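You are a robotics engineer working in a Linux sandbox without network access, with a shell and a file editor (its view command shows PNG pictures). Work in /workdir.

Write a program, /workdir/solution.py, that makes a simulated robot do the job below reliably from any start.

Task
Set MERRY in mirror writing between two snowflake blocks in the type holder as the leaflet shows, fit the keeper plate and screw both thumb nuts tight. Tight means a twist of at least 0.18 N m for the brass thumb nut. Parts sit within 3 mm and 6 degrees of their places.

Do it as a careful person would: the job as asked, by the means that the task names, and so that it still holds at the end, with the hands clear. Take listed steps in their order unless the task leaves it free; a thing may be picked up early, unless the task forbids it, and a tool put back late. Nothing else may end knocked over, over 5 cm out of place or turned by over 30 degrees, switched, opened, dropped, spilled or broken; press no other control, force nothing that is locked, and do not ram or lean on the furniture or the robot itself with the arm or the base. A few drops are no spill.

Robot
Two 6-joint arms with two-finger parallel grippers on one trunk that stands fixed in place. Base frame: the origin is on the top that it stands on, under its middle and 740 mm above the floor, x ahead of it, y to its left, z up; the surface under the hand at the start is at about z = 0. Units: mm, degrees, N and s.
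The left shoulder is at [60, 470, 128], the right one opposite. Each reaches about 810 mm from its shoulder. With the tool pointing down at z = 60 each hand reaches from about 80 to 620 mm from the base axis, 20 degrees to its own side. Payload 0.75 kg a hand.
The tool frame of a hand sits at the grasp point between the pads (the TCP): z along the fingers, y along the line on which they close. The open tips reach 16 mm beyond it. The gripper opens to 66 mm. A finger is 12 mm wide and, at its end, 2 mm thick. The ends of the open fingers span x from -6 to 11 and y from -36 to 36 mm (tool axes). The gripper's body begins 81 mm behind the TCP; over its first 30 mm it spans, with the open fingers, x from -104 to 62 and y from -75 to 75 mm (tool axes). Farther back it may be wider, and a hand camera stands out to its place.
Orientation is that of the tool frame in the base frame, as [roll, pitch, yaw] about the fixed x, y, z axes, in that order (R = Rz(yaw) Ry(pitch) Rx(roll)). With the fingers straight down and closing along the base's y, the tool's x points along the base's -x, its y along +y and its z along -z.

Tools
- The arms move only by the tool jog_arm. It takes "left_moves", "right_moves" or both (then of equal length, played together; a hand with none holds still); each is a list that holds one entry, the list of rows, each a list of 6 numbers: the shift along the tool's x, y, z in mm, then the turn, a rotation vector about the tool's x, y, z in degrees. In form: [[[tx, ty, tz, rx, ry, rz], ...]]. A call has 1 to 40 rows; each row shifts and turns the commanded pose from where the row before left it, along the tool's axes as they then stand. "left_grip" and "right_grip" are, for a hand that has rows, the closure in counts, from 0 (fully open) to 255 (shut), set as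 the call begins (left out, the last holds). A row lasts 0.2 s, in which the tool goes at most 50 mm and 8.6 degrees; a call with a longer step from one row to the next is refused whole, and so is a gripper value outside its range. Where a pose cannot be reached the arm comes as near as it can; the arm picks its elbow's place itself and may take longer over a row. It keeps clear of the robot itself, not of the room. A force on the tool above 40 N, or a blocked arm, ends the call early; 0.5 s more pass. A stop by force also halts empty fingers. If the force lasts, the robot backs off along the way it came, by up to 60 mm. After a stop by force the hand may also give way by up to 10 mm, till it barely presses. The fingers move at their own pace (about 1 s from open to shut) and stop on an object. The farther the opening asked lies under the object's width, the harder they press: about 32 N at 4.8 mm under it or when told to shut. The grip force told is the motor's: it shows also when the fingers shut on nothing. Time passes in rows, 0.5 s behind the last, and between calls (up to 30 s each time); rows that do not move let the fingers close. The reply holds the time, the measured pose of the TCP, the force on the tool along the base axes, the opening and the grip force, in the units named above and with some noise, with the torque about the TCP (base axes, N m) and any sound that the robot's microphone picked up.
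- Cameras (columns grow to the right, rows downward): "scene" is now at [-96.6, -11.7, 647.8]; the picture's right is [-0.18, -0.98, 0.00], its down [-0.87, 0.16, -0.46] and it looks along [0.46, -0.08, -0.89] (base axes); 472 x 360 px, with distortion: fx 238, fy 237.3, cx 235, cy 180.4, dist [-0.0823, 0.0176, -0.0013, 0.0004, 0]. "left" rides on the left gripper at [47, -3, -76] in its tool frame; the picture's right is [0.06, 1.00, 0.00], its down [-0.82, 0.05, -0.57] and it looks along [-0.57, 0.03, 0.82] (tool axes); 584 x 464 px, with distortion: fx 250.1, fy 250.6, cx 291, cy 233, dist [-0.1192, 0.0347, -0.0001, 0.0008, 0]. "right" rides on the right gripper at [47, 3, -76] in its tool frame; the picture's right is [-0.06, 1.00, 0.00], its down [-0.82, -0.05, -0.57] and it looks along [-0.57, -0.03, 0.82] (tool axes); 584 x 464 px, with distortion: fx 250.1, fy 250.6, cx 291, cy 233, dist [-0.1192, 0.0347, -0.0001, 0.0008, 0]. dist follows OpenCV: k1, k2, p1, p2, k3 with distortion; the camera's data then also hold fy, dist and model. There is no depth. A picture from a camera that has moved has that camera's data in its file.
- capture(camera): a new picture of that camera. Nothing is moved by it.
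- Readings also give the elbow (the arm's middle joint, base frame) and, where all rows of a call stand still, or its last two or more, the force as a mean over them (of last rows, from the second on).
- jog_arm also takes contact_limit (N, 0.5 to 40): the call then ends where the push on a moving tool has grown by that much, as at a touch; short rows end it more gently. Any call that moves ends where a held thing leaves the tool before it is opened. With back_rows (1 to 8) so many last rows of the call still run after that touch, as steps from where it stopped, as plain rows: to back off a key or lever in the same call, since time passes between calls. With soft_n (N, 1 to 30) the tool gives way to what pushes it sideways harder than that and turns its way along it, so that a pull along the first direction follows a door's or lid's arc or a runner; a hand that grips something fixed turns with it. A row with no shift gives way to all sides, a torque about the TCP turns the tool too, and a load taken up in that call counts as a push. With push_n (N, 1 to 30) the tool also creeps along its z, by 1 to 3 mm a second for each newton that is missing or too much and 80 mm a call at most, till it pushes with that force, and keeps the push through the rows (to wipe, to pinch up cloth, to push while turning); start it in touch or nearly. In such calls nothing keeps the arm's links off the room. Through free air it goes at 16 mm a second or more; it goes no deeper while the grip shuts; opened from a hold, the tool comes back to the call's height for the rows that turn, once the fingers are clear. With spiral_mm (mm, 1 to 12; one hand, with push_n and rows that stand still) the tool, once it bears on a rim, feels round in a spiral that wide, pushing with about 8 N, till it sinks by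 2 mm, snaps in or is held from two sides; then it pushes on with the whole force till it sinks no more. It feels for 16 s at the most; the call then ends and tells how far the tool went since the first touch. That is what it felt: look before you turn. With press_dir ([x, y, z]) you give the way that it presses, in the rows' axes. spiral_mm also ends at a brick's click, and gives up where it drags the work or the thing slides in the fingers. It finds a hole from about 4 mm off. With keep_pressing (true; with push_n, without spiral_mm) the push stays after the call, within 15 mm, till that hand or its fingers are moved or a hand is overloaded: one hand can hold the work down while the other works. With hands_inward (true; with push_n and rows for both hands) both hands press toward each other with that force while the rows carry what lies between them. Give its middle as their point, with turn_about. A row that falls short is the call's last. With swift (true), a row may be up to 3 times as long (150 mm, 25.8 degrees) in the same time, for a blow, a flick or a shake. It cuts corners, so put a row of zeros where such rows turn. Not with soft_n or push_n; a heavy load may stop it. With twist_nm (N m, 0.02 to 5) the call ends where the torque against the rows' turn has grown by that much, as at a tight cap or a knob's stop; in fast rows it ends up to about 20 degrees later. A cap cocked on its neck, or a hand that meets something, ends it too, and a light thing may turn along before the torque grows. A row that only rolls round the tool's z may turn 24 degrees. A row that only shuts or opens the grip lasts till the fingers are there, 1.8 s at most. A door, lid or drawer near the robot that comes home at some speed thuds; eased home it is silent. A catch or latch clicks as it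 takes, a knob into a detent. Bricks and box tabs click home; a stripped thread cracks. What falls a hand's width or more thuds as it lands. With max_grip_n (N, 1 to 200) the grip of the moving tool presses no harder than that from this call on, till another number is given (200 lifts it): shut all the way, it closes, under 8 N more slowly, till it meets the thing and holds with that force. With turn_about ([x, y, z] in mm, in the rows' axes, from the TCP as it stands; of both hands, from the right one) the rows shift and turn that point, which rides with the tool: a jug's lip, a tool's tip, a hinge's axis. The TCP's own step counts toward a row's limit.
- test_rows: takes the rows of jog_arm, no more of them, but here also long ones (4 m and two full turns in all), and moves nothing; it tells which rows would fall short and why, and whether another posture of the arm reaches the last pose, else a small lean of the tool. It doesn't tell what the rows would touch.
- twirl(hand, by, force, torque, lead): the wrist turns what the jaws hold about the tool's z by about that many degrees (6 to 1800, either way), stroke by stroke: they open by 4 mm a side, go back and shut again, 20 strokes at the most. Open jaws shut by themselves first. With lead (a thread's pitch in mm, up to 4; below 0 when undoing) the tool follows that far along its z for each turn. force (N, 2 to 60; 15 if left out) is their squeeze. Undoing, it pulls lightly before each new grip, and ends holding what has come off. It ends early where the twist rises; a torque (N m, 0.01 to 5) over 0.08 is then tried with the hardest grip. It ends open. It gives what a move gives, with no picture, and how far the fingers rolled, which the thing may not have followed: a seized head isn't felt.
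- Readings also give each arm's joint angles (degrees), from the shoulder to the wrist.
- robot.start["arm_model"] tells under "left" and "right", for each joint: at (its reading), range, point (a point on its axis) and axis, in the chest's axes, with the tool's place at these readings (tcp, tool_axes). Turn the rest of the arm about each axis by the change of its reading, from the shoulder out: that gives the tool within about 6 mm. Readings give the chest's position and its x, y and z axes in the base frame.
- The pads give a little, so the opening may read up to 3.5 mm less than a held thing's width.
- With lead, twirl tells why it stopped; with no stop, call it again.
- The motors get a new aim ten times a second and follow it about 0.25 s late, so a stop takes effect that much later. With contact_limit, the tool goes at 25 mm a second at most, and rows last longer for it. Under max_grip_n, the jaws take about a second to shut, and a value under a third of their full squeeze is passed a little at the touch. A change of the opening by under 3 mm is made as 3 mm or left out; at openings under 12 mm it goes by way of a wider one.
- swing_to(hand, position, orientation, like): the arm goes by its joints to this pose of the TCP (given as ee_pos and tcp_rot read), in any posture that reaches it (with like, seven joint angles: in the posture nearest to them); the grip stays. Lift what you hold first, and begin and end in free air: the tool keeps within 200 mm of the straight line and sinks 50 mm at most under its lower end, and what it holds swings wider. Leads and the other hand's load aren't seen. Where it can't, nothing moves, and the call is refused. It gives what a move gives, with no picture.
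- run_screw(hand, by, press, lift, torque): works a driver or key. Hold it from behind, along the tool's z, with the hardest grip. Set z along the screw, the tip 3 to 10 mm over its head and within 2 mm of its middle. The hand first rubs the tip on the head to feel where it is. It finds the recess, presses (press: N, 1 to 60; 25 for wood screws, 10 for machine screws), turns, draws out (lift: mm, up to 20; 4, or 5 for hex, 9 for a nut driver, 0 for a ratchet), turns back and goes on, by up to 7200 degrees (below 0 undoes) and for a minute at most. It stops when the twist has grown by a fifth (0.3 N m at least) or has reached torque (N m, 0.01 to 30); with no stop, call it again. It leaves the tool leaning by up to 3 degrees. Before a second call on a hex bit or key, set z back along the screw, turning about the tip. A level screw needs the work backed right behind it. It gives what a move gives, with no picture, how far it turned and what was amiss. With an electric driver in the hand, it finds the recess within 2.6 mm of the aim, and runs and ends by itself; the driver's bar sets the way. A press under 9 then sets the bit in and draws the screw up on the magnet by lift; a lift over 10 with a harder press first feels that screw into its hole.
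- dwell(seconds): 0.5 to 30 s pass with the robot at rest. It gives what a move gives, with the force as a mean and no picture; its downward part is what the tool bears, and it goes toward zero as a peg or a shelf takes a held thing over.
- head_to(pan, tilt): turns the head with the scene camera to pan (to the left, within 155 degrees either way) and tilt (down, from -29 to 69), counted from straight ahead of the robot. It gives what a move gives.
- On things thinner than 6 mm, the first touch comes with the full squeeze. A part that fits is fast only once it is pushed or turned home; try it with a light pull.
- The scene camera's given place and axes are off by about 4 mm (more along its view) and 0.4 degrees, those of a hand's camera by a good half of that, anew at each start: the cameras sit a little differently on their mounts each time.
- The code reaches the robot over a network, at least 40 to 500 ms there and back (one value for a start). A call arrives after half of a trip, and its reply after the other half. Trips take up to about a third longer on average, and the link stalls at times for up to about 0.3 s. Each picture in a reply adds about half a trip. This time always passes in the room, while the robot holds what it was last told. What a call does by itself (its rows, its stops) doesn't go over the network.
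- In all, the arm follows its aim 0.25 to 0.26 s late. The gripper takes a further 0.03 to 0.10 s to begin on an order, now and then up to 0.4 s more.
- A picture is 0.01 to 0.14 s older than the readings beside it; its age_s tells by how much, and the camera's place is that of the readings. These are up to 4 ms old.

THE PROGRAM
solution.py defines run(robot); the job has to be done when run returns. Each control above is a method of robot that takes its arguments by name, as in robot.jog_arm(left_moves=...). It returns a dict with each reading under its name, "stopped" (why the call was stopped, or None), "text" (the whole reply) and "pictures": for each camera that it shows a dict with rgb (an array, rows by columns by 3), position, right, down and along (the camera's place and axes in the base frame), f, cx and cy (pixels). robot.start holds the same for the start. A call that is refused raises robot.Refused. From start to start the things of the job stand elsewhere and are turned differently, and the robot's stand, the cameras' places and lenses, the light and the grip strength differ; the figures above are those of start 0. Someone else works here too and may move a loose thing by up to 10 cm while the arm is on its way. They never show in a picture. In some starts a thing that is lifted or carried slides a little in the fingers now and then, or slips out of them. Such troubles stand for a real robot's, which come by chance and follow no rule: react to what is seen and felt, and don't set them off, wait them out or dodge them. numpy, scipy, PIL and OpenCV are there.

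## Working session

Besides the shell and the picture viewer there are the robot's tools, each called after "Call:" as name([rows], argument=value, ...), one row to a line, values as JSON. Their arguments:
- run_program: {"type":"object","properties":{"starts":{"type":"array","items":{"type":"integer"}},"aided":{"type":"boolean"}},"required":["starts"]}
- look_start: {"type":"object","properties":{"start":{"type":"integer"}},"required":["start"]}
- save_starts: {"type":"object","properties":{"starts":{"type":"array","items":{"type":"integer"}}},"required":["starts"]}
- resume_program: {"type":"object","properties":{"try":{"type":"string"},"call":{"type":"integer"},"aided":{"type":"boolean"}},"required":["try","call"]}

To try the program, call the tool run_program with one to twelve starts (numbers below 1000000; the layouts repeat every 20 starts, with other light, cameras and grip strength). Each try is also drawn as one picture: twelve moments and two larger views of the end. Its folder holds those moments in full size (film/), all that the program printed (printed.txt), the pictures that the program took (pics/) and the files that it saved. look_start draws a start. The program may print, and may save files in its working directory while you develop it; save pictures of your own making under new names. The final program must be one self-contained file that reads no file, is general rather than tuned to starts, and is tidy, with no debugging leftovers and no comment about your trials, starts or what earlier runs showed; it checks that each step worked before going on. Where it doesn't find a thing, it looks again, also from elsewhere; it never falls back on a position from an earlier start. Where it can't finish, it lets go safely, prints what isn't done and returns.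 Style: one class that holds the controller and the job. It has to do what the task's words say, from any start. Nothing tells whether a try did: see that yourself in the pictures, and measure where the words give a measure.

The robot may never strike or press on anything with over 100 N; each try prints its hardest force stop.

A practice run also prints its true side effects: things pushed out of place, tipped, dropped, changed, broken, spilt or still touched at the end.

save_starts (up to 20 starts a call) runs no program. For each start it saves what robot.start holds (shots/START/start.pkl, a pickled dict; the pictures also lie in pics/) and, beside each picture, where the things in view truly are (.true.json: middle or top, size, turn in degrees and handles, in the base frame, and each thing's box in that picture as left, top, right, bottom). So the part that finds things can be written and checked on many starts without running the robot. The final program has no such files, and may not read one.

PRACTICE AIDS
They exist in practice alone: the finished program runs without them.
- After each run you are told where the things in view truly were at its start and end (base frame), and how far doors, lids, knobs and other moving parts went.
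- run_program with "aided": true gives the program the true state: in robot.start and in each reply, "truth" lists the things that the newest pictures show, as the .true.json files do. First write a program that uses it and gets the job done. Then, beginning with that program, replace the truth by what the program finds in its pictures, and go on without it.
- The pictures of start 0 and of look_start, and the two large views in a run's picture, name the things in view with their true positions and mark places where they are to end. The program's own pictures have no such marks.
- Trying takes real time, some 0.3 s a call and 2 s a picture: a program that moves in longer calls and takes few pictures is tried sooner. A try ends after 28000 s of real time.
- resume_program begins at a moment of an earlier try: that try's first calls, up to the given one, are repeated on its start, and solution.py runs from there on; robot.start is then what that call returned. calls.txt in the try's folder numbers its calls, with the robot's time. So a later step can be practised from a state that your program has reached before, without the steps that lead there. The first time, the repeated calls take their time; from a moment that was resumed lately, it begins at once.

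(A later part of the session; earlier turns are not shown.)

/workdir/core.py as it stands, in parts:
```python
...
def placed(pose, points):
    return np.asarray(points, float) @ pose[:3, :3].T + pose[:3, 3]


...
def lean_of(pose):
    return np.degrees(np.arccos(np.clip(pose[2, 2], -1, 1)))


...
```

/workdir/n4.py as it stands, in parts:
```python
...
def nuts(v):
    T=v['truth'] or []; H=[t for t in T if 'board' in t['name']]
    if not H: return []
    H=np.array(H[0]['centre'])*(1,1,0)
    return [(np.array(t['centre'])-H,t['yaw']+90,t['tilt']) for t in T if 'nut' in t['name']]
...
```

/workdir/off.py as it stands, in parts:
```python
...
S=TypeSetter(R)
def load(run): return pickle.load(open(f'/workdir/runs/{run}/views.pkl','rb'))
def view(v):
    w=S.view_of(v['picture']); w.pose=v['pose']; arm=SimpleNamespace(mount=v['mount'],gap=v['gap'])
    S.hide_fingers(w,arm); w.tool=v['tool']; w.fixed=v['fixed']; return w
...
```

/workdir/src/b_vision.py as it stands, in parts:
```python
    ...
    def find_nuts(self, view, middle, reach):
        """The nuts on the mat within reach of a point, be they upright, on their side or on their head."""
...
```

```bash
cd /workdir && cat -n src/e_job.py | sed -n 1,260p
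```

```text
     1	
     2	    # ------------------------------------------------------------------ getting ready
     3	
     4	    def calibrate(self, arm):
     5	        """Find the camera's place on its hand, from a picture of the fingers against the bare table."""
     6	        best = 0.0
     7	        self.set_gap(arm, FULL_GAP)
     8	        for x, y, z, yaw in ((280, 460, 150, 0), (300, 490, 180, 20), (330, 440, 160, 60), (260, 420, 220, -20)):
     9	            self.move(arm, np.linalg.inv(self.board) @ downward((x, arm.side * y, z), arm.side * yaw))
    10	            mount, share = self.fit_mount(arm, self.view_of(self.robot.capture(camera=arm.name)["pictures"][arm.name]))
    11	            self.say("calibrate", arm.name, share, offset(arm.told_mount, mount)[:3])
    12	            if share > best:
    13	                arm.mount, best = mount, share
    14	            if best > 0.92:
    15	                break
    16	        if best < 0.6:
    17	            raise RuntimeError(f"the {arm.name} camera does not show its fingers")
    18	
    19	    def get_ready(self):
    20	        """Put both hands aside, calibrate their cameras, and find the board and the plate, which may be in the way."""
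    21	        for arm in self.arms:
    22	            self.park(arm)
    23	            self.calibrate(arm)
    24	        for pan, tilt in ((0, 62), (-12, 55), (12, 68), (0, 48)):
    25	            self.robot.head_to(pan=pan, tilt=tilt)
    26	            board = self.find_board(self.view_of(self.robot.capture(camera="scene")["pictures"]["scene"]))
    27	            if board is not None:
    28	                self.board = board
    29	                return self.search(PLATE)
    30	        raise RuntimeError("the board is not in sight")
    31	
    32	    # ------------------------------------------------------------------ loose parts
    33	
    34	    @staticmethod
    35	    def on_holder(part):
    36	        return outside(part.pose[:2, 3], HOLDER_HALF) < 8
    37	
    38	    def note_parts(self, view, kind, middle, reach):
    39	        """Bring the list of loose parts up to date with those like this kind that lie around a point."""
    40	        find = {PLATE: self.find_plates, NUT: self.find_nuts}.get(kind, self.find_blocks)
    41	        seen = [part for part in find(view, middle, reach) if kind == PLATE or not self.on_holder(part)]
    42	        self.loose = seen + [old for old in self.loose if all(apart(old.pose, new.pose) > 18 for new in seen)]
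    43	        return seen
    44	
    45	    def search(self, kind):
    46	        """A loose part of this kind; if none is known, the mat is looked over from one place after another."""
    47	        first = {PLATE: (60, -60), NUT: (0, -215)}.get(kind, (0, 215))
    48	        places = [first, *sorted(plane((-60, -250), (60, 250), (120, 100)).reshape(-1, 2),
    49	                                 key=lambda place: np.linalg.norm(place - first))]
    50	        while all(part.kind != kind for part in self.loose):
    51	            if not places:
    52	                raise RuntimeError(f"the {kind} is not in sight")
    53	            x, y = places.pop(0)
    54	            arm = self.left if y > 0 else self.right
    55	            self.travel(arm, downward((x, y + arm.side * 100, 170 if kind == PLATE else 140), arm.side * 90, 20))
    56	            view = self.look(arm)
    57	            if view.fixed:
    58	                self.note_parts(view, kind, (x, y), 125)
    59	        return min((part for part in self.loose if part.kind == kind), key=lambda part: apart(part.pose, np.eye(4)))
    60	
    61	    def forget(self, part):
    62	        self.loose = [other for other in self.loose if other is not part]
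    63	
    64	    def sight(self, arm, part, reach):
    65	        """Look again at a part that the hand is about to take, and at what lies within reach of it."""
    66	        view = self.look(arm)
    67	        self.forget(part)
    68	        if part.kind == PLATE or self.on_holder(part) or lean_of(part.pose) > 20:
    69	            pose, score = self.fit_part(view, part.kind, part.pose, (4, 4, 3, 1, 1, 2), face_only=True)
    70	            seen = [SimpleNamespace(kind=part.kind, pose=pose)] if score > 0.7 else []
    71	        else:
    72	            seen = self.note_parts(view, part.kind, part.pose[:2, 3], reach)
    73	        for new in seen:
    74	            if new.kind == SNOWFLAKE and abs(yaw_of(np.linalg.inv(part.pose) @ new.pose)) > 90:
    75	                new.pose = new.pose @ upright(0, 0, 0, 180)
    76	            if (new.kind == part.kind and apart(part.pose, new.pose) < 8
    77	                    and abs(yaw_of(np.linalg.inv(part.pose) @ new.pose)) < 10):
    78	                return new
    79	        raise RuntimeError(f"the {part.kind} is no longer where it was seen")
    80	
    81	    @staticmethod
    82	    def grip_at(yaw, tilt, height):
    83	        """The tool in a part's frame, with the pads on its middle and the fingertips at this height."""
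    84	        grip = downward((0, 0, 0), yaw, tilt)
    85	        lowest, pad = placed(grip, [(TIP_X[tilt < 0], 0, TIP_Z), (np.mean(TIP_X), 0, TIP_Z - 6 - max(-height, 0) / 2)])
    86	        return nudged(grip, (-pad[0], -pad[1], height - lowest[2]))
    87	
    88	    def grips(self, arm, part):
    89	        """The grips with which an arm can fit a part, and then all that will lift it; the best come first."""
    90	        ahead = arm.side * 90
    91	        if part.kind == NUT:
    92	            fitting = [downward((0, 0, TIP_Z + 3), ahead + turn) for turn in (0, 45, -45, 90, -90, 135, -135, 180)]
    93	            return fitting, fitting
    94	        if part.kind == PLATE:
    95	            ground = RIM_Z + 0.5 if self.on_holder(part) else MAT_Z
    96	            height = max(-9.0, ground + 1 - part.pose[2, 3])
    97	            return [self.grip_at(ahead, tilt, height) for tilt in (15, 22, 0)], []
    98	        return ([self.grip_at(ahead, tilt, FOOT_TOP + 2.5) for tilt in (20, 12)],
    99	                [self.grip_at(ahead + turn, tilt, FOOT_TOP + 2.5) for tilt in (20, 10, 0) for turn in (0, 180, 90, -90)])
   100	
   101	    def clearance(self, part, points):
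   102	        """The least level distance from some points to what else stands on the board and is as high."""
   103	        halves = {PLATE: PLATE_HALF, NUT: (NUT_RADIUS, NUT_RADIUS)}
   104	        things = [(other.pose, halves.get(other.kind, BODY_HALF), np.inf) for other in self.loose if other is not part]
   105	        things += [(upright(*middle, 0), half, RIM_Z + 1) for middle, half in FIXTURES]
   106	        return min(outside(placed(np.linalg.inv(upright(*pose[:3, 3], yaw_of(pose))), points), half)
   107	                   .min(where=points[:, 2] < top, initial=np.inf) for pose, half, top in things)
   108	
   109	    def finger_room(self, part, tool):
   110	        """How far the fingers, opened for a part, stay from all else."""
   111	        gap = OPENINGS.get(part.kind, BLOCK_OPENING)
   112	        fingers = placed(tool, [(x, side * (gap / 2 + y), TIP_Z - 12) for x in (-4, 3, 11)
   113	                                for side in (-1, 1) for y in (0, 8)])
   114	        fingers[:, 2] = placed(tool, [(x, 0, TIP_Z) for x in TIP_X])[:, 2].min()
   115	        return self.clearance(part, fingers)
   116	
   117	    def has_room(self, arm, part, tool):
   118	        """Whether the arm well reaches this pose and the way up from it, with the hand clear of all but the part."""
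   119	        hand = placed(tool, HAND)
   120	        return ((hand[:, 0] < LEAFLET_X + LEAFLET_LEAN * hand[:, 2] - 6).all()
   121	                and np.linalg.norm(placed(self.board, hand)[:, :2], axis=1).min() > TRUNK_RADIUS
   122	                and self.finger_room(part, tool) > 3
   123	                and self.clearance(part, hand[hand[:, 2] < STUD_TOP + 5] * (1, 1, 0)) > 18
   124	                and all(self.reaches(arm, nudged(tool, (0, -arm.side * 10, up))) for up in (0, 55)))
   125	
   126	    def free_spots(self, part, room=34, step=10):
   127	        """The places on the mat with this much room around them, from the nearest to a part on."""
   128	        spots = [upright(*spot, MAT_Z) for spot in plane((-110, -280), (110, 280), step).reshape(-1, 2)]
   129	        return (spot for spot in sorted(spots, key=lambda spot: apart(spot, part.pose))
   130	                if self.clearance(part, spot[None, :3, 3]) > room)
   131	
   132	    def plan_shift(self, arm, part):
   133	        """An arm, its grip and a free spot to bring a part to, so that this arm can fit it from there."""
   134	        fitting = self.grips(arm, part)[0][0]
   135	        for hand in sorted(self.arms, key=lambda hand: hand is not arm):
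   136	            for grip in self.grips(hand, part)[1]:
   137	                if self.has_room(hand, part, part.pose @ grip):
   138	                    for spot in self.free_spots(part):
   139	                        if self.has_room(arm, part, spot @ fitting) and self.has_room(hand, part, spot @ grip):
   140	                            return hand, grip, spot
   141	        self.forget(part)
   142	        raise RuntimeError(f"there is no room to grip the {part.kind}")
   143	
   144	    def take(self, arm, part, grip, back):
   145	        """Grip a part and measure how it sits in the hand; back is where it may be put down."""
   146	        self.set_gap(arm, OPENINGS.get(part.kind, BLOCK_OPENING))
   147	        self.travel(arm, nudged(part.pose @ grip, (0, 0, 50)))
   148	        part = self.sight(arm, part, 70)
   149	        if self.finger_room(part, part.pose @ grip) < 1:
   150	            raise RuntimeError(f"something is in the way beside the {part.kind}")
   151	        self.move(arm, nudged(part.pose @ grip, (0, 0, 22)))
   152	        part = self.sight(arm, part, 12)
   153	        self.forget(part)
   154	        self.move(arm, nudged(part.pose @ grip, (0, 0, 4)), 10)
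   155	        self.steer(arm, part.pose @ grip)
   156	        self.set_gap(arm, 0)
   157	        view = self.look(arm)
   158	        spread = (2, 2, 1 if part.kind in WIDTHS else 0, 0, 0, 3)
   159	        pose, score = self.fit_part(view, part.kind, part.pose, spread, self.on_holder(part))
   160	        self.say("grip", part.kind, arm.gap, view.fixed, score, offset(view.tool, pose @ grip))
   161	        if score < 0.6 or not self.grips_width(arm, part.kind):
   162	            raise RuntimeError(f"the fingers have missed the {part.kind}")
   163	        held = np.linalg.inv(view.tool) @ pose
   164	        arm.load = SimpleNamespace(kind=part.kind, held=held, face=held, back=back)
   165	        arm.load.face = self.face_in_hand(arm, view)
   166	
   167	    @staticmethod
   168	    def grips_width(arm, kind):
   169	        return -4.5 < arm.gap - WIDTHS.get(kind, BLOCK_WIDTH) < 2
   170	
   171	    def face_in_hand(self, arm, view):
   172	        """The pose, in the tool's frame, in which the held part's upper face is seen."""
   173	        spread = {PLATE: (2, 2, 3, 2, 1, 1), NUT: (1, 1, 3, 1, 1, 0)}.get(arm.load.kind, (1, 2, 3, 0, 0, 1))
   174	        best = 0.0, None
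   175	        for slide in (0, 3, 6, 9):
   176	            pose, score = self.fit_part(view, arm.load.kind, nudged(view.tool @ arm.load.face, (0, 0, -slide)), spread, True)
   177	            best = max(best, (score, pose), key=lambda fit: fit[0])
   178	            if score > 0.75:
   179	                break
   180	        self.say("   face", arm.gap, view.fixed, best[0], slide, None if best[1] is None else offset(view.tool @ arm.load.face, best[1]))
   181	        if best[0] < 0.55 or not self.grips_width(arm, arm.load.kind):
   182	            raise RuntimeError(f"the {arm.load.kind} has slipped")
   183	        return np.linalg.inv(view.tool) @ best[1]
   184	
   185	    def check_hold(self, arm):
   186	        """Look how the part now sits in the hand; gives its pose."""
   187	        load = arm.load
   188	        face = self.face_in_hand(arm, self.look(arm))
   189	        load.held, load.face = face @ np.linalg.inv(load.face) @ load.held, face
   190	        return self.tool(arm) @ load.held
   191	
   192	    @staticmethod
   193	    def holding(arm, pose):
   194	        """The tool's pose that puts the held part at this pose."""
   195	        return pose @ np.linalg.inv(arm.load.held)
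   196	
   197	    def release(self, arm):
   198	        self.set_gap(arm, OPENINGS.get(arm.load.kind, BLOCK_OPENING))
   199	        arm.load = None
   200	
   201	    def put_down(self, arm, check=True):
   202	        """Stand the held part on the place that was kept for it."""
   203	        load = arm.load
   204	        self.travel(arm, self.holding(arm, nudged(load.back, (0, 0, 26))))
   205	        if check:
   206	            self.check_hold(arm)
   207	        self.move(arm, self.holding(arm, nudged(load.back, (0, 0, 4))), 10)
   208	        self.steer(arm, self.holding(arm, load.back))
   209	        self.release(arm)
   210	        self.loose.append(SimpleNamespace(kind=load.kind, pose=load.back))
   211	
   212	    def shift(self, arm, part):
   213	        """Move a part to a free spot on the mat from which this arm can fit it."""
   214	        hand, grip, spot = self.plan_shift(arm, part)
   215	        self.say("shift", part.kind, hand.name, offset(np.eye(4), part.pose), spot[:2, 3])
   216	        self.take(hand, part, grip, spot)
   217	        self.put_down(hand)
   218	
   219	    def plan_turn(self, nut):
   220	        """An arm, its grip on a fallen nut and the pose to leave the nut in, a quarter turn nearer to upright.
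   221	
   222	        Where no hand can tilt that far, the nut is only laid in a better place.
   223	        """
   224	        lean, heading = lean_of(nut.pose), np.degrees(np.arctan2(nut.pose[1, 2], nut.pose[0, 2]))
   225	        head, bottom = placed(nut.pose, NUT_HEAD), nut_bottom(nut.pose)
   226	        if lean > 160:
   227	            ways = [(yaw, TILTS[0], TILTS[1]) for yaw in range(0, 360, 20)]
   228	        else:
   229	            ways = [(heading, tilt, max(tilt - lean, TILTS[1])) for tilt in TILTS[0] - np.array([0, 10, 18])]
   230	        for yaw, tilt, last_tilt in ways + [(heading + turn, 0, 0) for turn in (0, 180, 90, -90)]:
   231	            tool = upright(*head[:2], bottom) @ self.grip_at(yaw, tilt, max(head[2] - bottom - 9, 1.5))
   232	            grip = np.linalg.inv(nut.pose) @ tool
   233	            for arm in (arm for arm in self.arms if self.has_room(arm, nut, tool)):
   234	                for spot in self.free_spots(nut, 45, 27.5):
   235	                    for turn in range(40, 400, 40):
   236	                        back = spot @ self.grip_at(yaw + turn, last_tilt, 0) @ np.linalg.inv(grip)
   237	                        tips = placed(back @ grip, [(x, 0, TIP_Z) for x in TIP_X])[:, 2].min()
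   238	                        back[2, 3] += MAT_Z - min(nut_bottom(back), tips - 1)
   239	                        if self.has_room(arm, nut, back @ grip):
   240	                            return arm, grip, back
   241	        self.forget(nut)
   242	        raise RuntimeError("there is no room to grip the fallen thumb nut")
   243	
   244	    def turn_up(self, nut):
   245	        arm, grip, back = self.plan_turn(nut)
   246	        self.say("turn", arm.name, lean_of(nut.pose), nut.pose[:3, 3], lean_of(back), back[:3, 3])
   247	        self.take(arm, nut, grip, back)
   248	        self.put_down(arm, check=False)
   249	        self.forget(self.loose[-1])
   250	
   251	    def fetch(self, arm, kind, goal):
   252	        """Get a part of this kind into the hand, with a grip that suits its goal."""
   253	        for _ in range(3):
   254	            part = self.search(kind)
   255	            if kind in (SNOWFLAKE, PLATE) and abs(yaw_of(part.pose)) > 90:
   256	                part.pose = part.pose @ upright(0, 0, 0, 180)
   257	            for grip in self.grips(arm, part)[0]:
   258	                if self.has_room(arm, part, part.pose @ grip) and self.has_room(arm, part, goal @ grip):
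   259	                    return self.take(arm, part, grip, part.pose)
   260	            self.shift(arm, part)
```

```bash
cd /workdir && cat -n src/e_job.py | sed -n 260,500p; cat dev.py dev_nut.py
```

```text
   260	            self.shift(arm, part)
   261	        raise RuntimeError(f"the {kind} cannot be gripped as it is needed")
   262	
   263	    def free_hands(self):
   264	        """Put down what a hand still holds, and lift the hands clear."""
   265	        for arm in self.arms:
   266	            if arm.load and self.grips_width(arm, arm.load.kind):
   267	                self.put_down(arm, check=False)
   268	            arm.load = None
   269	            if arm.shut:
   270	                self.set_gap(arm, np.clip(arm.gap + 14, BLOCK_OPENING, FULL_GAP))
   271	            if self.tool(arm)[2, 3] < TRAVEL_Z - 5:
   272	                self.move(arm, nudged(self.tool(arm), (0, 0, TRAVEL_Z - self.tool(arm)[2, 3])))
   273	
   274	    # ------------------------------------------------------------------ the blocks
   275	
   276	    @staticmethod
   277	    def entering(x, y, z, lean=ENTRY_LEAN):
   278	        """A block's pose as it leans toward the robot, its lower edge at height z."""
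   279	        return frame((x - FOOT_HALF[0], y, z), (0, -lean, 0)) @ frame((FOOT_HALF[0], 0, 0))
   280	
   281	    def insert_block(self, arm, slot):
   282	        """Dip the held block's near edge into the holder, draw it to the wall till it sinks in, and slide it home."""
   283	        def at(*place):
   284	            return self.holding(arm, self.entering(*place))
   285	
   286	        def short_of(*place):
   287	            return offset(at(*place), self.tool(arm))
   288	
   289	        entry = min(slot + 2.5, SLOTS[-1])
   290	        self.travel(arm, at(3, slot + 5, 44))
   291	        self.check_hold(arm)
   292	        for _ in range(4):
   293	            self.move(arm, at(3.5, slot + 3.5, 26), 10)
   294	            self.check_hold(arm)
   295	            self.steer(arm, at(3, entry, RIM_Z + 2.5), (1.2, 0.8, 1.5, 1.5, 1.2, 0.5))
   296	            self.say("  over", short_of(3, entry, RIM_Z + 2.5))
   297	            for _ in range(3):
   298	                self.steer(arm, at(2.5, entry, RIM_Z - 3.5))
   299	                self.say("  dip ", short_of(0, entry, FLOOR_Z))
   300	                if short_of(0, entry, RIM_Z)[2] < -1.5:
   301	                    break
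   302	            for _ in range(5):
   303	                self.steer(arm, at(-0.8, entry, FLOOR_Z - 0.5))
   304	                self.say("  wall", short_of(0, entry, FLOOR_Z))
   305	                if short_of(0, entry, FLOOR_Z)[0] < 0.5 and short_of(0, entry, FLOOR_Z)[2] < 1.2:
   306	                    break
   307	            self.check_hold(arm)
   308	            miss = short_of(0, slot, FLOOR_Z)
   309	            self.say("  seen", miss)
   310	            if abs(miss[0]) < 1.2 and miss[2] < 2:
   311	                self.steer(arm, at(0, slot, FLOOR_Z + 0.5), (2, 0.6, 2, 9, 9, 9))
   312	                self.say("  slid", short_of(0, slot, FLOOR_Z))
   313	                return self.release(arm)
   314	        raise RuntimeError(f"the {arm.load.kind} does not go into the holder")
   315	
   316	    def read_line(self, expected):
   317	        """How many blocks stand rightly in the holder, counted from its start, and what else stands on it."""
   318	        best = -1, []
   319	        for x, y, z in ((0, 5, 100), (-25, 0, 115), (25, 10, 115)):
   320	            self.travel(self.left, downward((x, y, z), 90, 20))
   321	            view = self.look(self.left)
   322	            blocks = list(filter(self.on_holder, self.find_blocks(view, (0, 0), np.array([40, 95]), FLOOR_Z)))
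   323	            self.say("line", view.fixed, [(b.kind[:2], round(b.score, 2), *offset(np.eye(4), b.pose)[[0, 1, 5]].round(1).tolist()) for b in sorted(blocks, key=lambda b: b.pose[1, 3])])
   324	            count = 0
   325	            for kind, slot in zip(LINE, SLOTS):
   326	                right = [block for block in blocks if block.kind == kind
   327	                         and abs(block.pose[0, 3]) < 1.6 and abs(block.pose[1, 3] - slot) < 2
   328	                         and abs(wrapped(yaw_of(block.pose), 180 if kind == SNOWFLAKE else 360)) < 3]
   329	                if not right:
   330	                    break
   331	                count, blocks = count + 1, [block for block in blocks if block is not right[0]]
   332	            if view.fixed and (count, -len(blocks)) > (best[0], -len(best[1])):
   333	                best = count, blocks
   334	            if best[0] >= expected and not best[1]:
   335	                break
   336	        if best[0] < 0:
   337	            raise RuntimeError("the holder cannot be made out")
   338	        return best
   339	
   340	    def set_line(self):
   341	        """Set block after block; one that stands wrongly on the holder is taken off first."""
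   342	        for _ in range(3 * len(LINE)):
   343	            self.count, strays = self.read_line(self.count)
   344	            if strays:
   345	                self.shift(self.left, max(strays, key=lambda block: block.pose[1, 3]))
   346	            elif self.count == len(LINE):
   347	                return
   348	            else:
   349	                self.fetch(self.left, LINE[self.count], upright(0, SLOTS[self.count], FLOOR_Z))
   350	                self.insert_block(self.left, SLOTS[self.count])
   351	                self.count += 1
   352	        raise RuntimeError("the blocks do not stay in their places")
   353	
   354	    # ------------------------------------------------------------------ the plate and the nuts
   355	
   356	    def slip_over_studs(self, arm, y, holes):
   357	        """Bring the held part's holes over the studs and let it down a little way on them."""
   358	        top = upright(0, y, STUD_TOP)
   359	        self.travel(arm, self.holding(arm, nudged(top, (0, 0, 18))))
   360	        self.check_hold(arm)
   361	        for aim in ((0, 0), (0, 0), (1, 0), (-1, 0), (0, 1), (0, -1)):
   362	            self.move(arm, self.holding(arm, nudged(top, (*aim, 5))), 10)
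   363	            lowering, stalls, height = False, 0, np.inf
   364	            for _ in range(12):
   365	                pose = self.check_hold(arm)
   366	                misses = placed(pose, holes) - placed(top, holes) - (*aim, 0)
   367	                stalls = stalls + 1 if lowering and misses[:, 2].max() > height - 1 else 0
   368	                height = misses[:, 2].max()
   369	                self.say("  holes", misses.round(1).tolist(), lowering, stalls)
   370	                if height < -4:
   371	                    return
   372	                if stalls > 4:
   373	                    break
   374	                lowering = lowering or np.linalg.norm(misses[:, :2], axis=1).max() < 0.8
   375	                error = offset(pose, nudged(top, (*aim, 2)))
   376	                if lowering:
   377	                    error[2:5] = -3.5 * (stalls < 2), 0, 0
   378	                self.nudge(arm, error[:3], error[3:] * (np.abs(error[3:]) > ((1, 2, 0.25) if len(holes) > 1 else (2, 2, 99))))
   379	        raise RuntimeError(f"the {arm.load.kind} does not go over the studs")
   380	
   381	    def plate_on_holder(self, arm):
   382	        """The pose of the plate where it lies on the holder or hangs on the studs, or None."""
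   383	        self.travel(arm, downward((0, -10, 120), arm.side * 90, 20))
   384	        view = self.look(arm)
   385	        if not view.fixed:
   386	            raise RuntimeError("the holder cannot be made out")
   387	        pose, score = max((self.fit_part(view, PLATE, upright(0, 0, z), (2, 2, 3, 2, 2, 1))
   388	                           for z in np.linspace(REST_Z, STUD_TOP, 4)), key=lambda fit: fit[1])
   389	        self.say("plate", score, offset(upright(0, 0, REST_Z), pose))
   390	        return pose if score > 0.7 else None
   391	
   392	    def fit_plate(self):
   393	        """Lay the plate over the studs; where it does not sink onto the holder, it is lifted and laid anew."""
   394	        arm = self.right
   395	        for _ in range(4):
   396	            pose = self.plate_on_holder(arm)
   397	            if pose is not None:
   398	                self.loose = [part for part in self.loose if part.kind != PLATE]
   399	                if (np.abs(offset(upright(0, 0, REST_Z), pose)) < (2, 2, 1.5, 1, 3, 1.5)).all():
   400	                    return
   401	                self.loose.append(SimpleNamespace(kind=PLATE, pose=pose))
   402	            self.fetch(arm, PLATE, upright(0, 0, REST_Z + 12))
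   403	            self.slip_over_studs(arm, 0, [(0, -STUD_Y, 0), (0, STUD_Y, 0)])
   404	            for _ in range(3):
   405	                plate = (self.tool(arm) @ arm.load.held)[:3, 3]
   406	                fall = min(placed(self.tool(arm), (TIP_X[0], 0, TIP_Z))[2] - RIM_Z - 2, plate[2] - REST_Z)
   407	                if fall > 1.5:
   408	                    self.nudge(arm, (*-plate[:2], -min(fall, 5)))
   409	            self.say("  release", offset(np.eye(4), self.tool(arm) @ arm.load.held))
   410	            self.release(arm)
   411	        raise RuntimeError("the keeper plate does not lie on the holder")
   412	
   413	    def nut_on_stud(self, arm, y):
   414	        """The pose of the nut that the hand's camera shows on a stud, or None."""
   415	        view = self.look(arm)
   416	        pose, score = max((self.fit_part(view, NUT, upright(0, y, z), (1, 1, 3, 0, 0, 0)) for z in (25, 30, 35)),
   417	                          key=lambda fit: fit[1])
   418	        self.say("  nut", view.fixed, score, pose[:3, 3], "tool", view.tool[:3, 3])
   419	        return pose if score > 0.55 and apart(pose, upright(0, y, 0)) < 2.5 else None
   420	
   421	    def screw_nut(self, arm, y):
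   422	        """Run a nut down its stud stroke by stroke, then tighten it in small steps by the wrist's twist."""
   423	        idle = [0.0]
   424	        for _ in range(16):
   425	            self.roll(arm, STROKE_START - arm.spin * arm.joints[5], 23)
   426	            nut = self.nut_on_stud(arm, y)
   427	            if nut is None:
   428	                raise RuntimeError("the thumb nut is not on its stud")
   429	            self.steer(arm, nudged(self.tool(arm), (*nut[:2, 3], SCREW_Z) - self.tool(arm)[:3, 3]), (1.3, 1.3, 2, 9, 9, 9))
   430	            self.set_gap(arm, 0)
   431	            if not self.grips_width(arm, NUT):
   432	                raise RuntimeError("the fingers have missed the thumb nut on its stud")
   433	            if nut[2, 3] > REST_Z + PLATE_THICK + 3.5:
   434	                self.nudge(arm, (0, 0, -1.5))
   435	            stopped, twist = self.roll(arm, STROKE, twist_nm=0.1)
   436	            self.say("  stroke", stopped, twist, arm.gap, arm.joints[5])
   437	            if not stopped:
   438	                idle.append(twist)
   439	            goal = TIGHT + np.clip(np.median(idle), 0, 0.15)
   440	            while stopped and twist < goal and arm.spin * arm.joints[5] < STROKE_START + STROKE + 55:
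   441	                twist = self.roll(arm, 3)[1]
   442	                self.say("    twist", twist, goal, arm.joints[5])
   443	            self.set_gap(arm, OPENINGS[NUT])
   444	            if stopped and twist >= goal:
   445	                nut = self.nut_on_stud(arm, y)
   446	                if nut is not None and nut[2, 3] < REST_Z + PLATE_THICK + 2:
   447	                    return
   448	        raise RuntimeError("the thumb nut does not come tight on the plate")
   449	
   450	    def fit_nut(self, arm):
   451	        """Put a nut on the stud at this arm's side, unless one is there, and screw it tight."""
   452	        y = arm.side * STUD_Y
   453	        self.set_gap(arm, OPENINGS[NUT])
   454	        self.travel(arm, downward((0, y, SCREW_Z + 20), arm.side * 90))
   455	        if self.nut_on_stud(arm, y) is None:
   456	            self.fetch(arm, NUT, upright(0, y, REST_Z + PLATE_THICK))
   457	            self.slip_over_studs(arm, y, [(0, 0, 0)])
   458	            self.release(arm)
   459	        self.screw_nut(arm, y)
   460	
   461	    # ------------------------------------------------------------------ the job
   462	
   463	    def say(self, *words):
   464	        pass
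   465	
   466	    def persist(self, step):
   467	        """Carry out a step, and begin it anew where something goes wrong; True if it is done."""
   468	        for _ in range(8):
   469	            try:
   470	                self.free_hands()
   471	                step()
   472	                return True
   473	            except (RuntimeError, self.robot.Refused) as trouble:
   474	                print(f"Trouble: {trouble}")
   475	                self.say("TROUBLE", trouble)
   476	        return False
   477	
   478	    def run(self):
   479	        steps = {"finding the board": self.get_ready, "setting the blocks": self.set_line,
   480	                 "fitting the keeper plate": self.fit_plate,
   481	                 "tightening the right thumb nut": lambda: self.fit_nut(self.right),
   482	                 "tightening the left thumb nut": lambda: self.fit_nut(self.left)}
   483	        left = list(steps)
   484	        while left and self.persist(steps[left[0]]):
   485	            left.pop(0)
   486	        self.persist(lambda: [self.park(arm) for arm in self.arms if not arm.parked])
   487	        print("Not done: " + ", ".join(left) if left else "Done.")
   488	        self.say("END", left)
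   489	
   490	
   491	def run(robot):
   492	    TypeSetter(robot).run()


import pickle as _pickle
np.set_printoptions(suppress=True, precision=1, linewidth=220)


class Dev(TypeSetter):
    def __init__(self, robot):
        self.out = open("out.txt", "w")
        self.views = []
        self.jogs = []
        self.calls = 0
        self.last = robot.start
        dev = self

        class Proxy:
            start = robot.start
            Refused = robot.Refused

            def __getattr__(self, name):
                def call(**kw):
                    r = getattr(robot, name)(**kw)
                    dev.calls += 1
                    dev.last = {**dev.last, **r}
                    if name == "capture":
                        dev.picture = r["pictures"][kw["camera"]]
                    if r.get("stopped") and "torque grew" not in r["stopped"]:
                        dev.say("!!", name, [l for l in r["text"].split("\n") if not l.startswith(("left", "right", "chest", "head", "time"))])
                    elif "sound" in r["text"] or "heard" in r["text"] or "short" in r["text"]:
                        dev.say("!!", name, [l for l in r["text"].split("\n") if not l.startswith(("left", "right", "chest", "head", "time"))])
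                    return r
                return call
        super().__init__(Proxy())

    def say(self, *words):
        print(f"[{self.calls} v{len(self.views) - 1}]", *[f"{w:.2f}" if isinstance(w, float) else str(w).replace("np.float64", "") for w in words], file=self.out, flush=True)

    def jog(self, arm, commands, **options):
        import sys
        rec = dict(call=self.calls, arm=arm.name, who=sys._getframe(1).f_code.co_name, q0=arm.joints.copy(), lead=arm.lead.copy(), c0=arm.command.copy(),
                   c1=commands[-1].copy() if commands else arm.command.copy(), n=len(commands), load=arm.load.kind if arm.load else None)
        try:
            return super().jog(arm, commands, **options)
        finally:
            rec.update(q1=arm.joints.copy(), force=self.last.get(arm.name + "_force"))
            self.jogs.append(rec)

    def look(self, arm):
        before, calls = self.tool(arm), self.calls
        view = super().look(arm)
        jump = offset(before, view.tool)
        votes = getattr(view, "votes", None)
        if np.abs(jump).max() > 4 or self.calls > calls + 1 or votes is not None and (votes[0][0] != 12 or votes[1][0] - votes[1][1] < 60):
            self.say("LOOK", len(self.views), jump, votes, self.calls - calls, self.board[:3, 3], getattr(view, "quality", None))
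        self.views.append(dict(call=self.calls, arm=arm.name, picture=self.picture, pose=view.pose, tool=view.tool, fixed=view.fixed,
                               gap=arm.gap, mount=arm.mount, bias=arm.bias, board=self.board, truth=self.last.get("truth")))
        if not view.fixed:
            self.say("NOFIX", getattr(view, "quality", None))
        return view


def run(robot):
    dev = Dev(robot)
    try:
        dev.run()
    except Exception:
        import traceback
        dev.say(traceback.format_exc())
    _pickle.dump((dev.jogs, {k: v for k, v in robot.start.items() if k != "pictures"}), open("jogs.pkl", "wb"))
    _pickle.dump(dev.views, open("views.pkl", "wb"))


import pickle as _pickle
np.set_printoptions(suppress=True, precision=1, linewidth=220)


class Dev(TypeSetter):
    def __init__(self, robot):
        self.out = open("out.txt", "w")
        self.views = []
        self.jogs = []
        self.calls = 0
        self.last = robot.start
        dev = self

        class Proxy:
            start = robot.start
            Refused = robot.Refused

            def __getattr__(self, name):
                def call(**kw):
                    r = getattr(robot, name)(**kw)
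                    dev.calls += 1
                    dev.last = {**dev.last, **r}
                    if name == "capture":
                        dev.picture = r["pictures"][kw["camera"]]
                    if r.get("stopped") and "torque grew" not in r["stopped"]:
                        dev.say("!!", name, [l for l in r["text"].split("\n") if not l.startswith(("left", "right", "chest", "head", "time"))])
                    elif "sound" in r["text"] or "heard" in r["text"] or "short" in r["text"]:
                        dev.say("!!", name, [l for l in r["text"].split("\n") if not l.startswith(("left", "right", "chest", "head", "time"))])
                    return r
                return call
        super().__init__(Proxy())

    def say(self, *words):
        print(f"[{self.calls} v{len(self.views) - 1}]", *[f"{w:.2f}" if isinstance(w, float) else str(w).replace("np.float64", "") for w in words], file=self.out, flush=True)

    def jog(self, arm, commands, **options):
        import sys
        rec = dict(call=self.calls, arm=arm.name, who=sys._getframe(1).f_code.co_name, q0=arm.joints.copy(), lead=arm.lead.copy(), c0=arm.command.copy(),
                   c1=commands[-1].copy() if commands else arm.command.copy(), n=len(commands), load=arm.load.kind if arm.load else None)
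        try:
            return super().jog(arm, commands, **options)
        finally:
            rec.update(q1=arm.joints.copy(), force=self.last.get(arm.name + "_force"))
            self.jogs.append(rec)

    def look(self, arm):
        before, calls = self.tool(arm), self.calls
        view = super().look(arm)
        jump = offset(before, view.tool)
        votes = getattr(view, "votes", None)
        if np.abs(jump).max() > 4 or self.calls > calls + 1 or votes is not None and (votes[0][0] != 12 or votes[1][0] - votes[1][1] < 60):
            self.say("LOOK", len(self.views), jump, votes, self.calls - calls, self.board[:3, 3], getattr(view, "quality", None))
        self.views.append(dict(call=self.calls, arm=arm.name, picture=self.picture, pose=view.pose, tool=view.tool, fixed=view.fixed,
                               gap=arm.gap, mount=arm.mount, bias=arm.bias, board=self.board, truth=self.last.get("truth")))
        if not view.fixed:
            self.say("NOFIX", getattr(view, "quality", None))
        return view


def run(robot):
    dev = Dev(robot)
    try:
        dev.run()
    except Exception:
        import traceback
        dev.say(traceback.format_exc())
    _pickle.dump((dev.jogs, {k: v for k, v in robot.start.items() if k != "pictures"}), open("jogs.pkl", "wb"))
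    _pickle.dump(dev.views, open("views.pkl", "wb"))


def true_nuts(self):
    T = self.last.get("truth") or []
    return [(placed(np.linalg.inv(self.board), t["centre"]).round(), t["yaw"] + 90, t["tilt"]) for t in T if "nut" in t["name"]]


def survey(self, xy):
    arm = self.right
    for pose in (downward((xy[0], xy[1] - 100, 140), -90, 20), downward((xy[0] + 50, xy[1] - 20, 140), -90, 20), downward((*xy, 77), -90), downward((*xy, 77), -20), downward((*xy, 77), -90, 35)):
        if self.reaches(arm, pose):
            self.travel(arm, pose)
            self.look(arm)
    self.say("TRUTH", true_nuts(self))


def experiment(self):
    self.get_ready()
    arm = self.right
    nut = self.search(NUT)
    nut = min((p for p in self.loose if p.kind == NUT), key=lambda p: p.pose[0, 3])
    # upright -> lying -> inverted, by the inverse of the recovery
    xy = nut.pose[:2, 3]
    for stage in range(2):
        if stage == 0:
            tool = upright(*xy, MAT_Z) @ self.grip_at(-90, 35, 3)
        else:
            heading = np.degrees(np.arctan2(nut.pose[1, 2], nut.pose[0, 2]))
            tool = upright(*placed(nut.pose, NUT_HEAD)[:2], MAT_Z) @ self.grip_at(heading + 180, 30, 4)
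        grip = np.linalg.inv(nut.pose) @ tool
        for yaw in ([60, 90] if stage == 0 else [90, 60]):
            back = upright(-40, -215, 0) @ self.grip_at(yaw, -43, 0) @ np.linalg.inv(grip)
            tips = placed(back @ grip, [(x, 0, TIP_Z) for x in TIP_X])[:, 2].min()
            back[2, 3] += MAT_Z - min(nut_bottom(back), tips - 1)
            if self.has_room(arm, nut, back @ grip):
                break
        self.say("tip", stage, lean_of(back), self.has_room(arm, nut, tool), self.has_room(arm, nut, back @ grip))
        self.take(arm, nut, grip, back)
        self.put_down(arm, check=False)
        self.forget(self.loose[-1])
        survey(self, (-40, -215))
        self.travel(arm, downward((-40, -215, 77), -90))
        seen = self.note_parts(self.look(arm), NUT, (-40, -215), 30)
        self.say("seen", [(lean_of(p.pose), p.pose[:3, 3], p.pose[:3, 2], p.score) for p in seen])
        nut = seen[0]
    c = min(true_nuts(self), key=lambda t: t[0][0])[0]
    self.forget(nut)
    nut = SimpleNamespace(kind=NUT, pose=nut_resting(*c[:2], MAT_Z, 0, 180))
    for _ in range(3):
        self.turn_up(nut)
        self.loose = [p for p in self.loose if p.kind != NUT or p.pose[0, 3] > 10]
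        self.travel(arm, downward((-30, -300, 140), -90, 20))
        seen = self.note_parts(self.look(arm), NUT, (-60, -215), 50)
        nut = min(seen, key=lambda p: p.pose[0, 3])
        survey(self, nut.pose[:2, 3])
        self.travel(arm, downward((*nut.pose[:2, 3], 77), -90))
        nut = self.note_parts(self.look(arm), NUT, nut.pose[:2, 3], 15)[0]
        self.say("seen", lean_of(nut.pose), nut.pose[:3, 3], nut.pose[:3, 2], nut.score)
        if lean_of(nut.pose) < 20:
            break


Dev.run = experiment
```

```bash
cd /workdir && cat vw.py off.py n4.py; python3 vw.py 023_start27 4 0.7 5 6 7 8 9 10 14 15 16 17 18 19 2>&1 | tail -3; ls runs | tail -30
```

```text
import pickle,sys,numpy as np,cv2
# vw.py run cols scale idx...
V=pickle.load(open(f'runs/{sys.argv[1]}/views.pkl','rb')); cols=int(sys.argv[2]); sc=float(sys.argv[3])
ims=[]
for i in sys.argv[4:]:
    v=V[int(i)]; im=cv2.resize(np.ascontiguousarray(v['picture']['rgb'][...,::-1]),None,fx=sc,fy=sc,interpolation=cv2.INTER_CUBIC if sc>1 else cv2.INTER_AREA)
    cv2.putText(im,f"v{i} {v['fixed']}",(5,18),0,0.6,(0,255,255),2); ims.append(im)
while len(ims)%cols: ims.append(0*ims[0])
cv2.imwrite('tmp/a.png',np.vstack([np.hstack(ims[i:i+cols]) for i in range(0,len(ims),cols)]))
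"""Offline harness: a TypeSetter without a robot, and views rebuilt from a run's views.pkl."""
import pickle,sys,time
exec(open('/workdir/core.py').read())
np.set_printoptions(suppress=True,linewidth=220,precision=2)
class R: start=pickle.load(open('/workdir/shots/0/start.pkl','rb'))
S=TypeSetter(R)
def load(run): return pickle.load(open(f'/workdir/runs/{run}/views.pkl','rb'))
def view(v):
    w=S.view_of(v['picture']); w.pose=v['pose']; arm=SimpleNamespace(mount=v['mount'],gap=v['gap'])
    S.hide_fingers(w,arm); w.tool=v['tool']; w.fixed=v['fixed']; return w
def truth(v,key):
    T=v['truth'] or []
    return [(t['centre'],t['yaw']+90,t['tilt']) for t in T if key in t['name']]
from off import *
def nuts(v):
    T=v['truth'] or []; H=[t for t in T if 'board' in t['name']]
    if not H: return []
    H=np.array(H[0]['centre'])*(1,1,0)
    return [(np.array(t['centre'])-H,t['yaw']+90,t['tilt']) for t in T if 'nut' in t['name']]
if __name__=='__main__':
  for run,idx in (('022_start33',(72,73,74,76,77,78,96,97,98,99,100)),):
    V=load(run)
    for i in idx:
        v=V[i]; w=view(v); t=time.time()
        S.last_fits=[]; S.find_nuts(w,(0,-215),70)
        for fits in S.last_fits:
            k=2+np.argmax([f[1] for f in fits[2:]]); p=fits[k][0]
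            print(i,np.array([f[1] for f in fits]),placed(fits[0][0],(0,0,7.5))[:2],placed(p,(0,0,7.5))[:2],round(np.degrees(np.arctan2(p[1,2],p[0,2]))),round(time.time()-t,1))
    print(nuts(V[77]))
015_start0
016_start0
017_start1
017_start10
018_start10
019_start20
019_start21
019_start22
019_start23
019_start24
019_start25
020_start20
020_start21
020_start22
020_start25
021_start21
021_start22
022_start23
022_start26
022_start27
022_start28
022_start29
022_start30
022_start31
022_start32
022_start33
022_start34
022_start35
022_start36
023_start27
```

View /workdir/tmp/a.png

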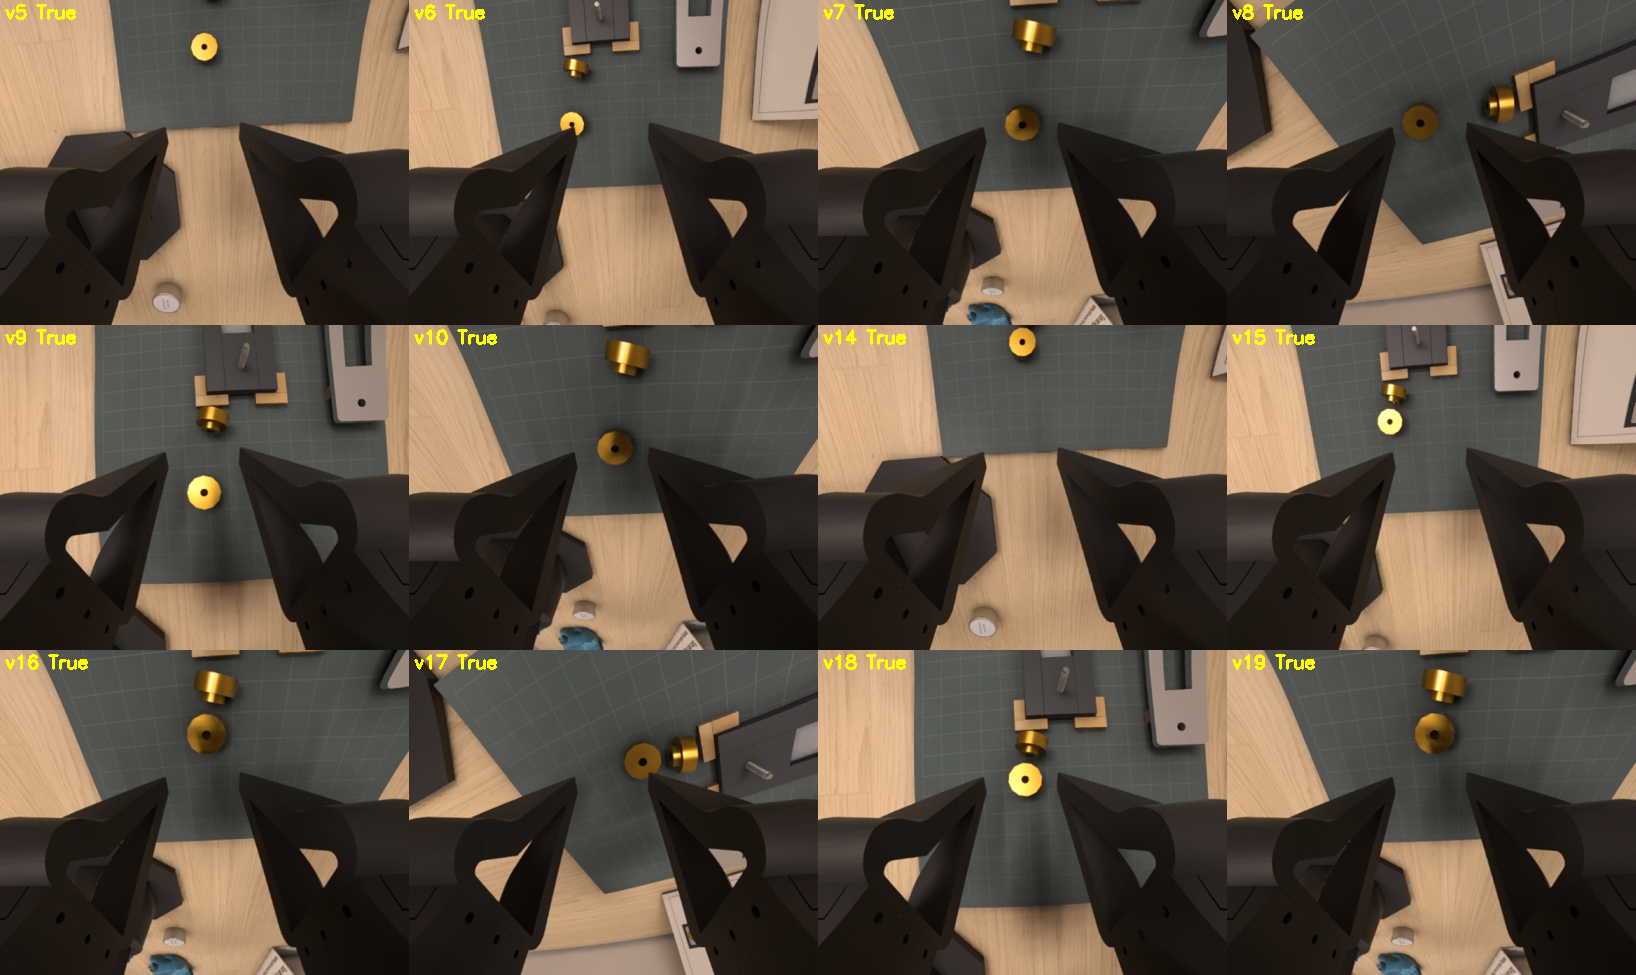

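```bash
cd /workdir && python3 vw.py 023_start27 3 0.8 0 1 2 3 4 20 2>&1 | tail -3; cat > tmp/q.py <<'E'
import sys; sys.path.insert(0,'/workdir')
from n4 import *
V=load('023_start27')
for i in (0,1,2,3,5,6,7,8,9,10,14,15,16,17,18,19,20):
    v=V[i]; w=view(v); S.last_fits=[]
    r=S.find_nuts(w,(0,-215),125)
    print(i,[(n[0].round().tolist(),n[2]) for n in nuts(v)])
    print('    ',[(round(lean_of(p.pose)),placed(p.pose,(0,0,7.5)).round().tolist(),round(p.score,2)) for p in r])
    for fits in S.last_fits: print('       ',np.array([f[1] for f in fits]))
E
python3 tmp/q.py
```

```text
0 [([30.0, -215.0, 16.0], 0), ([-40.0, -215.0, 16.0], 0)]
     [(0, [30.0, -215.0, 16.0], np.float64(0.91)), (0, [-40.0, -215.0, 16.0], np.float64(0.93))]
        [0.88 0.83 0.52 0.6  0.59 0.5  0.54 0.62 0.61 0.54]
        [0.98 0.98 0.92 0.83 0.76 0.96 0.97 0.88 0.74 0.89]
1 [([30.0, -215.0, 16.0], 0), ([-40.0, -215.0, 16.0], 0)]
     [(0, [30.0, -215.0, 16.0], np.float64(0.89))]
        [0.96 0.92 0.62 0.72 0.72 0.62 0.59 0.69 0.7  0.61]
2 [([30.0, -215.0, 16.0], 0), ([-40.0, -215.0, 16.0], 0)]
     [(0, [30.0, -215.0, 16.0], np.float64(0.85))]
        [0.87 0.82 0.54 0.53 0.47 0.55 0.61 0.55 0.46 0.49]
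3 [([30.0, -215.0, 16.0], 0), ([-40.0, -215.0, 16.0], 0)]
     [(0, [30.0, -215.0, 16.0], np.float64(0.86)), (90, [-42.0, -218.0, 21.0], np.float64(0.74))]
        [0.9  0.81 0.48 0.5  0.49 0.52 0.52 0.5  0.48 0.46]
        [0.66 0.61 0.73 0.74 0.56 0.58 0.68 0.58 0.51 0.59]
5 [([-29.0, -164.0, 21.0], 90), ([-39.0, -224.0, 16.0], 0)]
     [(0, [-39.0, -224.0, 16.0], np.float64(0.91))]
        [0.91 0.86 0.4  0.6  0.64 0.58 0.36 0.57 0.63 0.58]
6 [([-29.0, -164.0, 21.0], 90), ([-39.0, -224.0, 16.0], 0)]
     [(0, [-39.0, -224.0, 16.0], np.float64(0.9))]
        [0.9  0.86 0.58 0.62 0.49 0.49 0.63 0.72 0.66 0.57]
        [0.6  0.65 0.44 0.54 0.6  0.41 0.41 0.46 0.49 0.33]
7 [([-29.0, -164.0, 21.0], 90), ([-39.0, -224.0, 16.0], 0)]
     [(0, [-39.0, -224.0, 16.0], np.float64(0.8)), (90, [-29.0, -165.0, 21.0], np.float64(0.83))]
        [0.97 0.92 0.5  0.71 0.75 0.7  0.58 0.74 0.8  0.72]
        [0.36 0.47 0.26 0.8  0.83 0.48 0.33 0.61 0.6  0.47]
8 [([-29.0, -164.0, 21.0], 90), ([-39.0, -224.0, 16.0], 0)]
     [(0, [-39.0, -224.0, 16.0], np.float64(0.86))]
        [0.98 0.94 0.78 0.67 0.68 0.75 0.73 0.63 0.73 0.8 ]
        [0.43 0.53 0.34 0.31 0.24 0.17 0.28 0.23 0.21 0.19]
9 [([-29.0, -164.0, 21.0], 90), ([-39.0, -224.0, 16.0], 0)]
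     [(0, [-39.0, -224.0, 16.0], np.float64(0.89))]
        [0.63 0.69 0.35 0.42 0.4  0.37 0.3  0.37 0.39 0.32]
        [0.88 0.81 0.45 0.39 0.48 0.5  0.49 0.41 0.46 0.46]
10 [([-29.0, -164.0, 21.0], 90), ([-39.0, -224.0, 16.0], 0)]
     [(0, [-39.0, -224.0, 16.0], np.float64(0.79)), (90, [-29.0, -165.0, 21.0], np.float64(0.91))]
        [0.96 0.91 0.51 0.71 0.75 0.69 0.59 0.75 0.8  0.73]
        [0.39 0.47 0.3  0.91 0.91 0.52 0.42 0.68 0.67 0.53]
14 [([-29.0, -164.0, 21.0], 90), ([-36.0, -193.0, 16.0], 0)]
     [(0, [-36.0, -193.0, 16.0], np.float64(0.91))]
        [0.91 0.86 0.4  0.64 0.71 0.66 0.43 0.63 0.68 0.63]
15 [([-29.0, -164.0, 21.0], 90), ([-36.0, -193.0, 16.0], 0)]
     []
        [0.46 0.51 0.32 0.45 0.5  0.27 0.28 0.37 0.39 0.2 ]
16 [([-29.0, -164.0, 21.0], 90), ([-36.0, -193.0, 16.0], 0)]
     [(0, [-36.0, -193.0, 16.0], np.float64(0.79))]
        [0.92 0.85 0.45 0.51 0.55 0.51 0.45 0.55 0.59 0.55]
        [0.18 0.27 0.07 0.56 0.57 0.26 0.18 0.39 0.38 0.27]
17 [([-29.0, -164.0, 21.0], 90), ([-36.0, -193.0, 16.0], 0)]
     [(0, [-36.0, -193.0, 16.0], np.float64(0.8))]
        [0.89 0.89 0.71 0.67 0.52 0.59 0.64 0.6  0.38 0.65]
        [ 0.22  0.27  0.15  0.12  0.05 -0.03  0.09  0.05  0.01  0.02]
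18 [([-29.0, -164.0, 21.0], 90), ([-36.0, -193.0, 16.0], 0)]
     [(0, [-36.0, -193.0, 16.0], np.float64(0.87))]
        [0.34 0.32 0.1  0.17 0.16 0.12 0.05 0.12 0.15 0.08]
        [0.69 0.7  0.28 0.35 0.33 0.3  0.28 0.34 0.33 0.27]
19 [([-29.0, -164.0, 21.0], 90), ([-36.0, -193.0, 16.0], 0)]
     [(0, [-36.0, -193.0, 16.0], np.float64(0.74))]
        [0.92 0.85 0.45 0.52 0.55 0.51 0.45 0.56 0.59 0.55]
        [0.18 0.27 0.07 0.56 0.58 0.27 0.18 0.39 0.38 0.27]
20 [([-29.0, -164.0, 21.0], 90), ([-36.0, -193.0, 16.0], 0)]
     [(0, [-36.0, -193.0, 16.0], np.float64(0.86))]
        [0.63 0.62 0.3  0.28 0.22 0.24 0.29 0.28 0.21 0.24]
        [ 0.06  0.   -0.06 -0.02 -0.05 -0.2  -0.16 -0.09 -0.08 -0.21]
```

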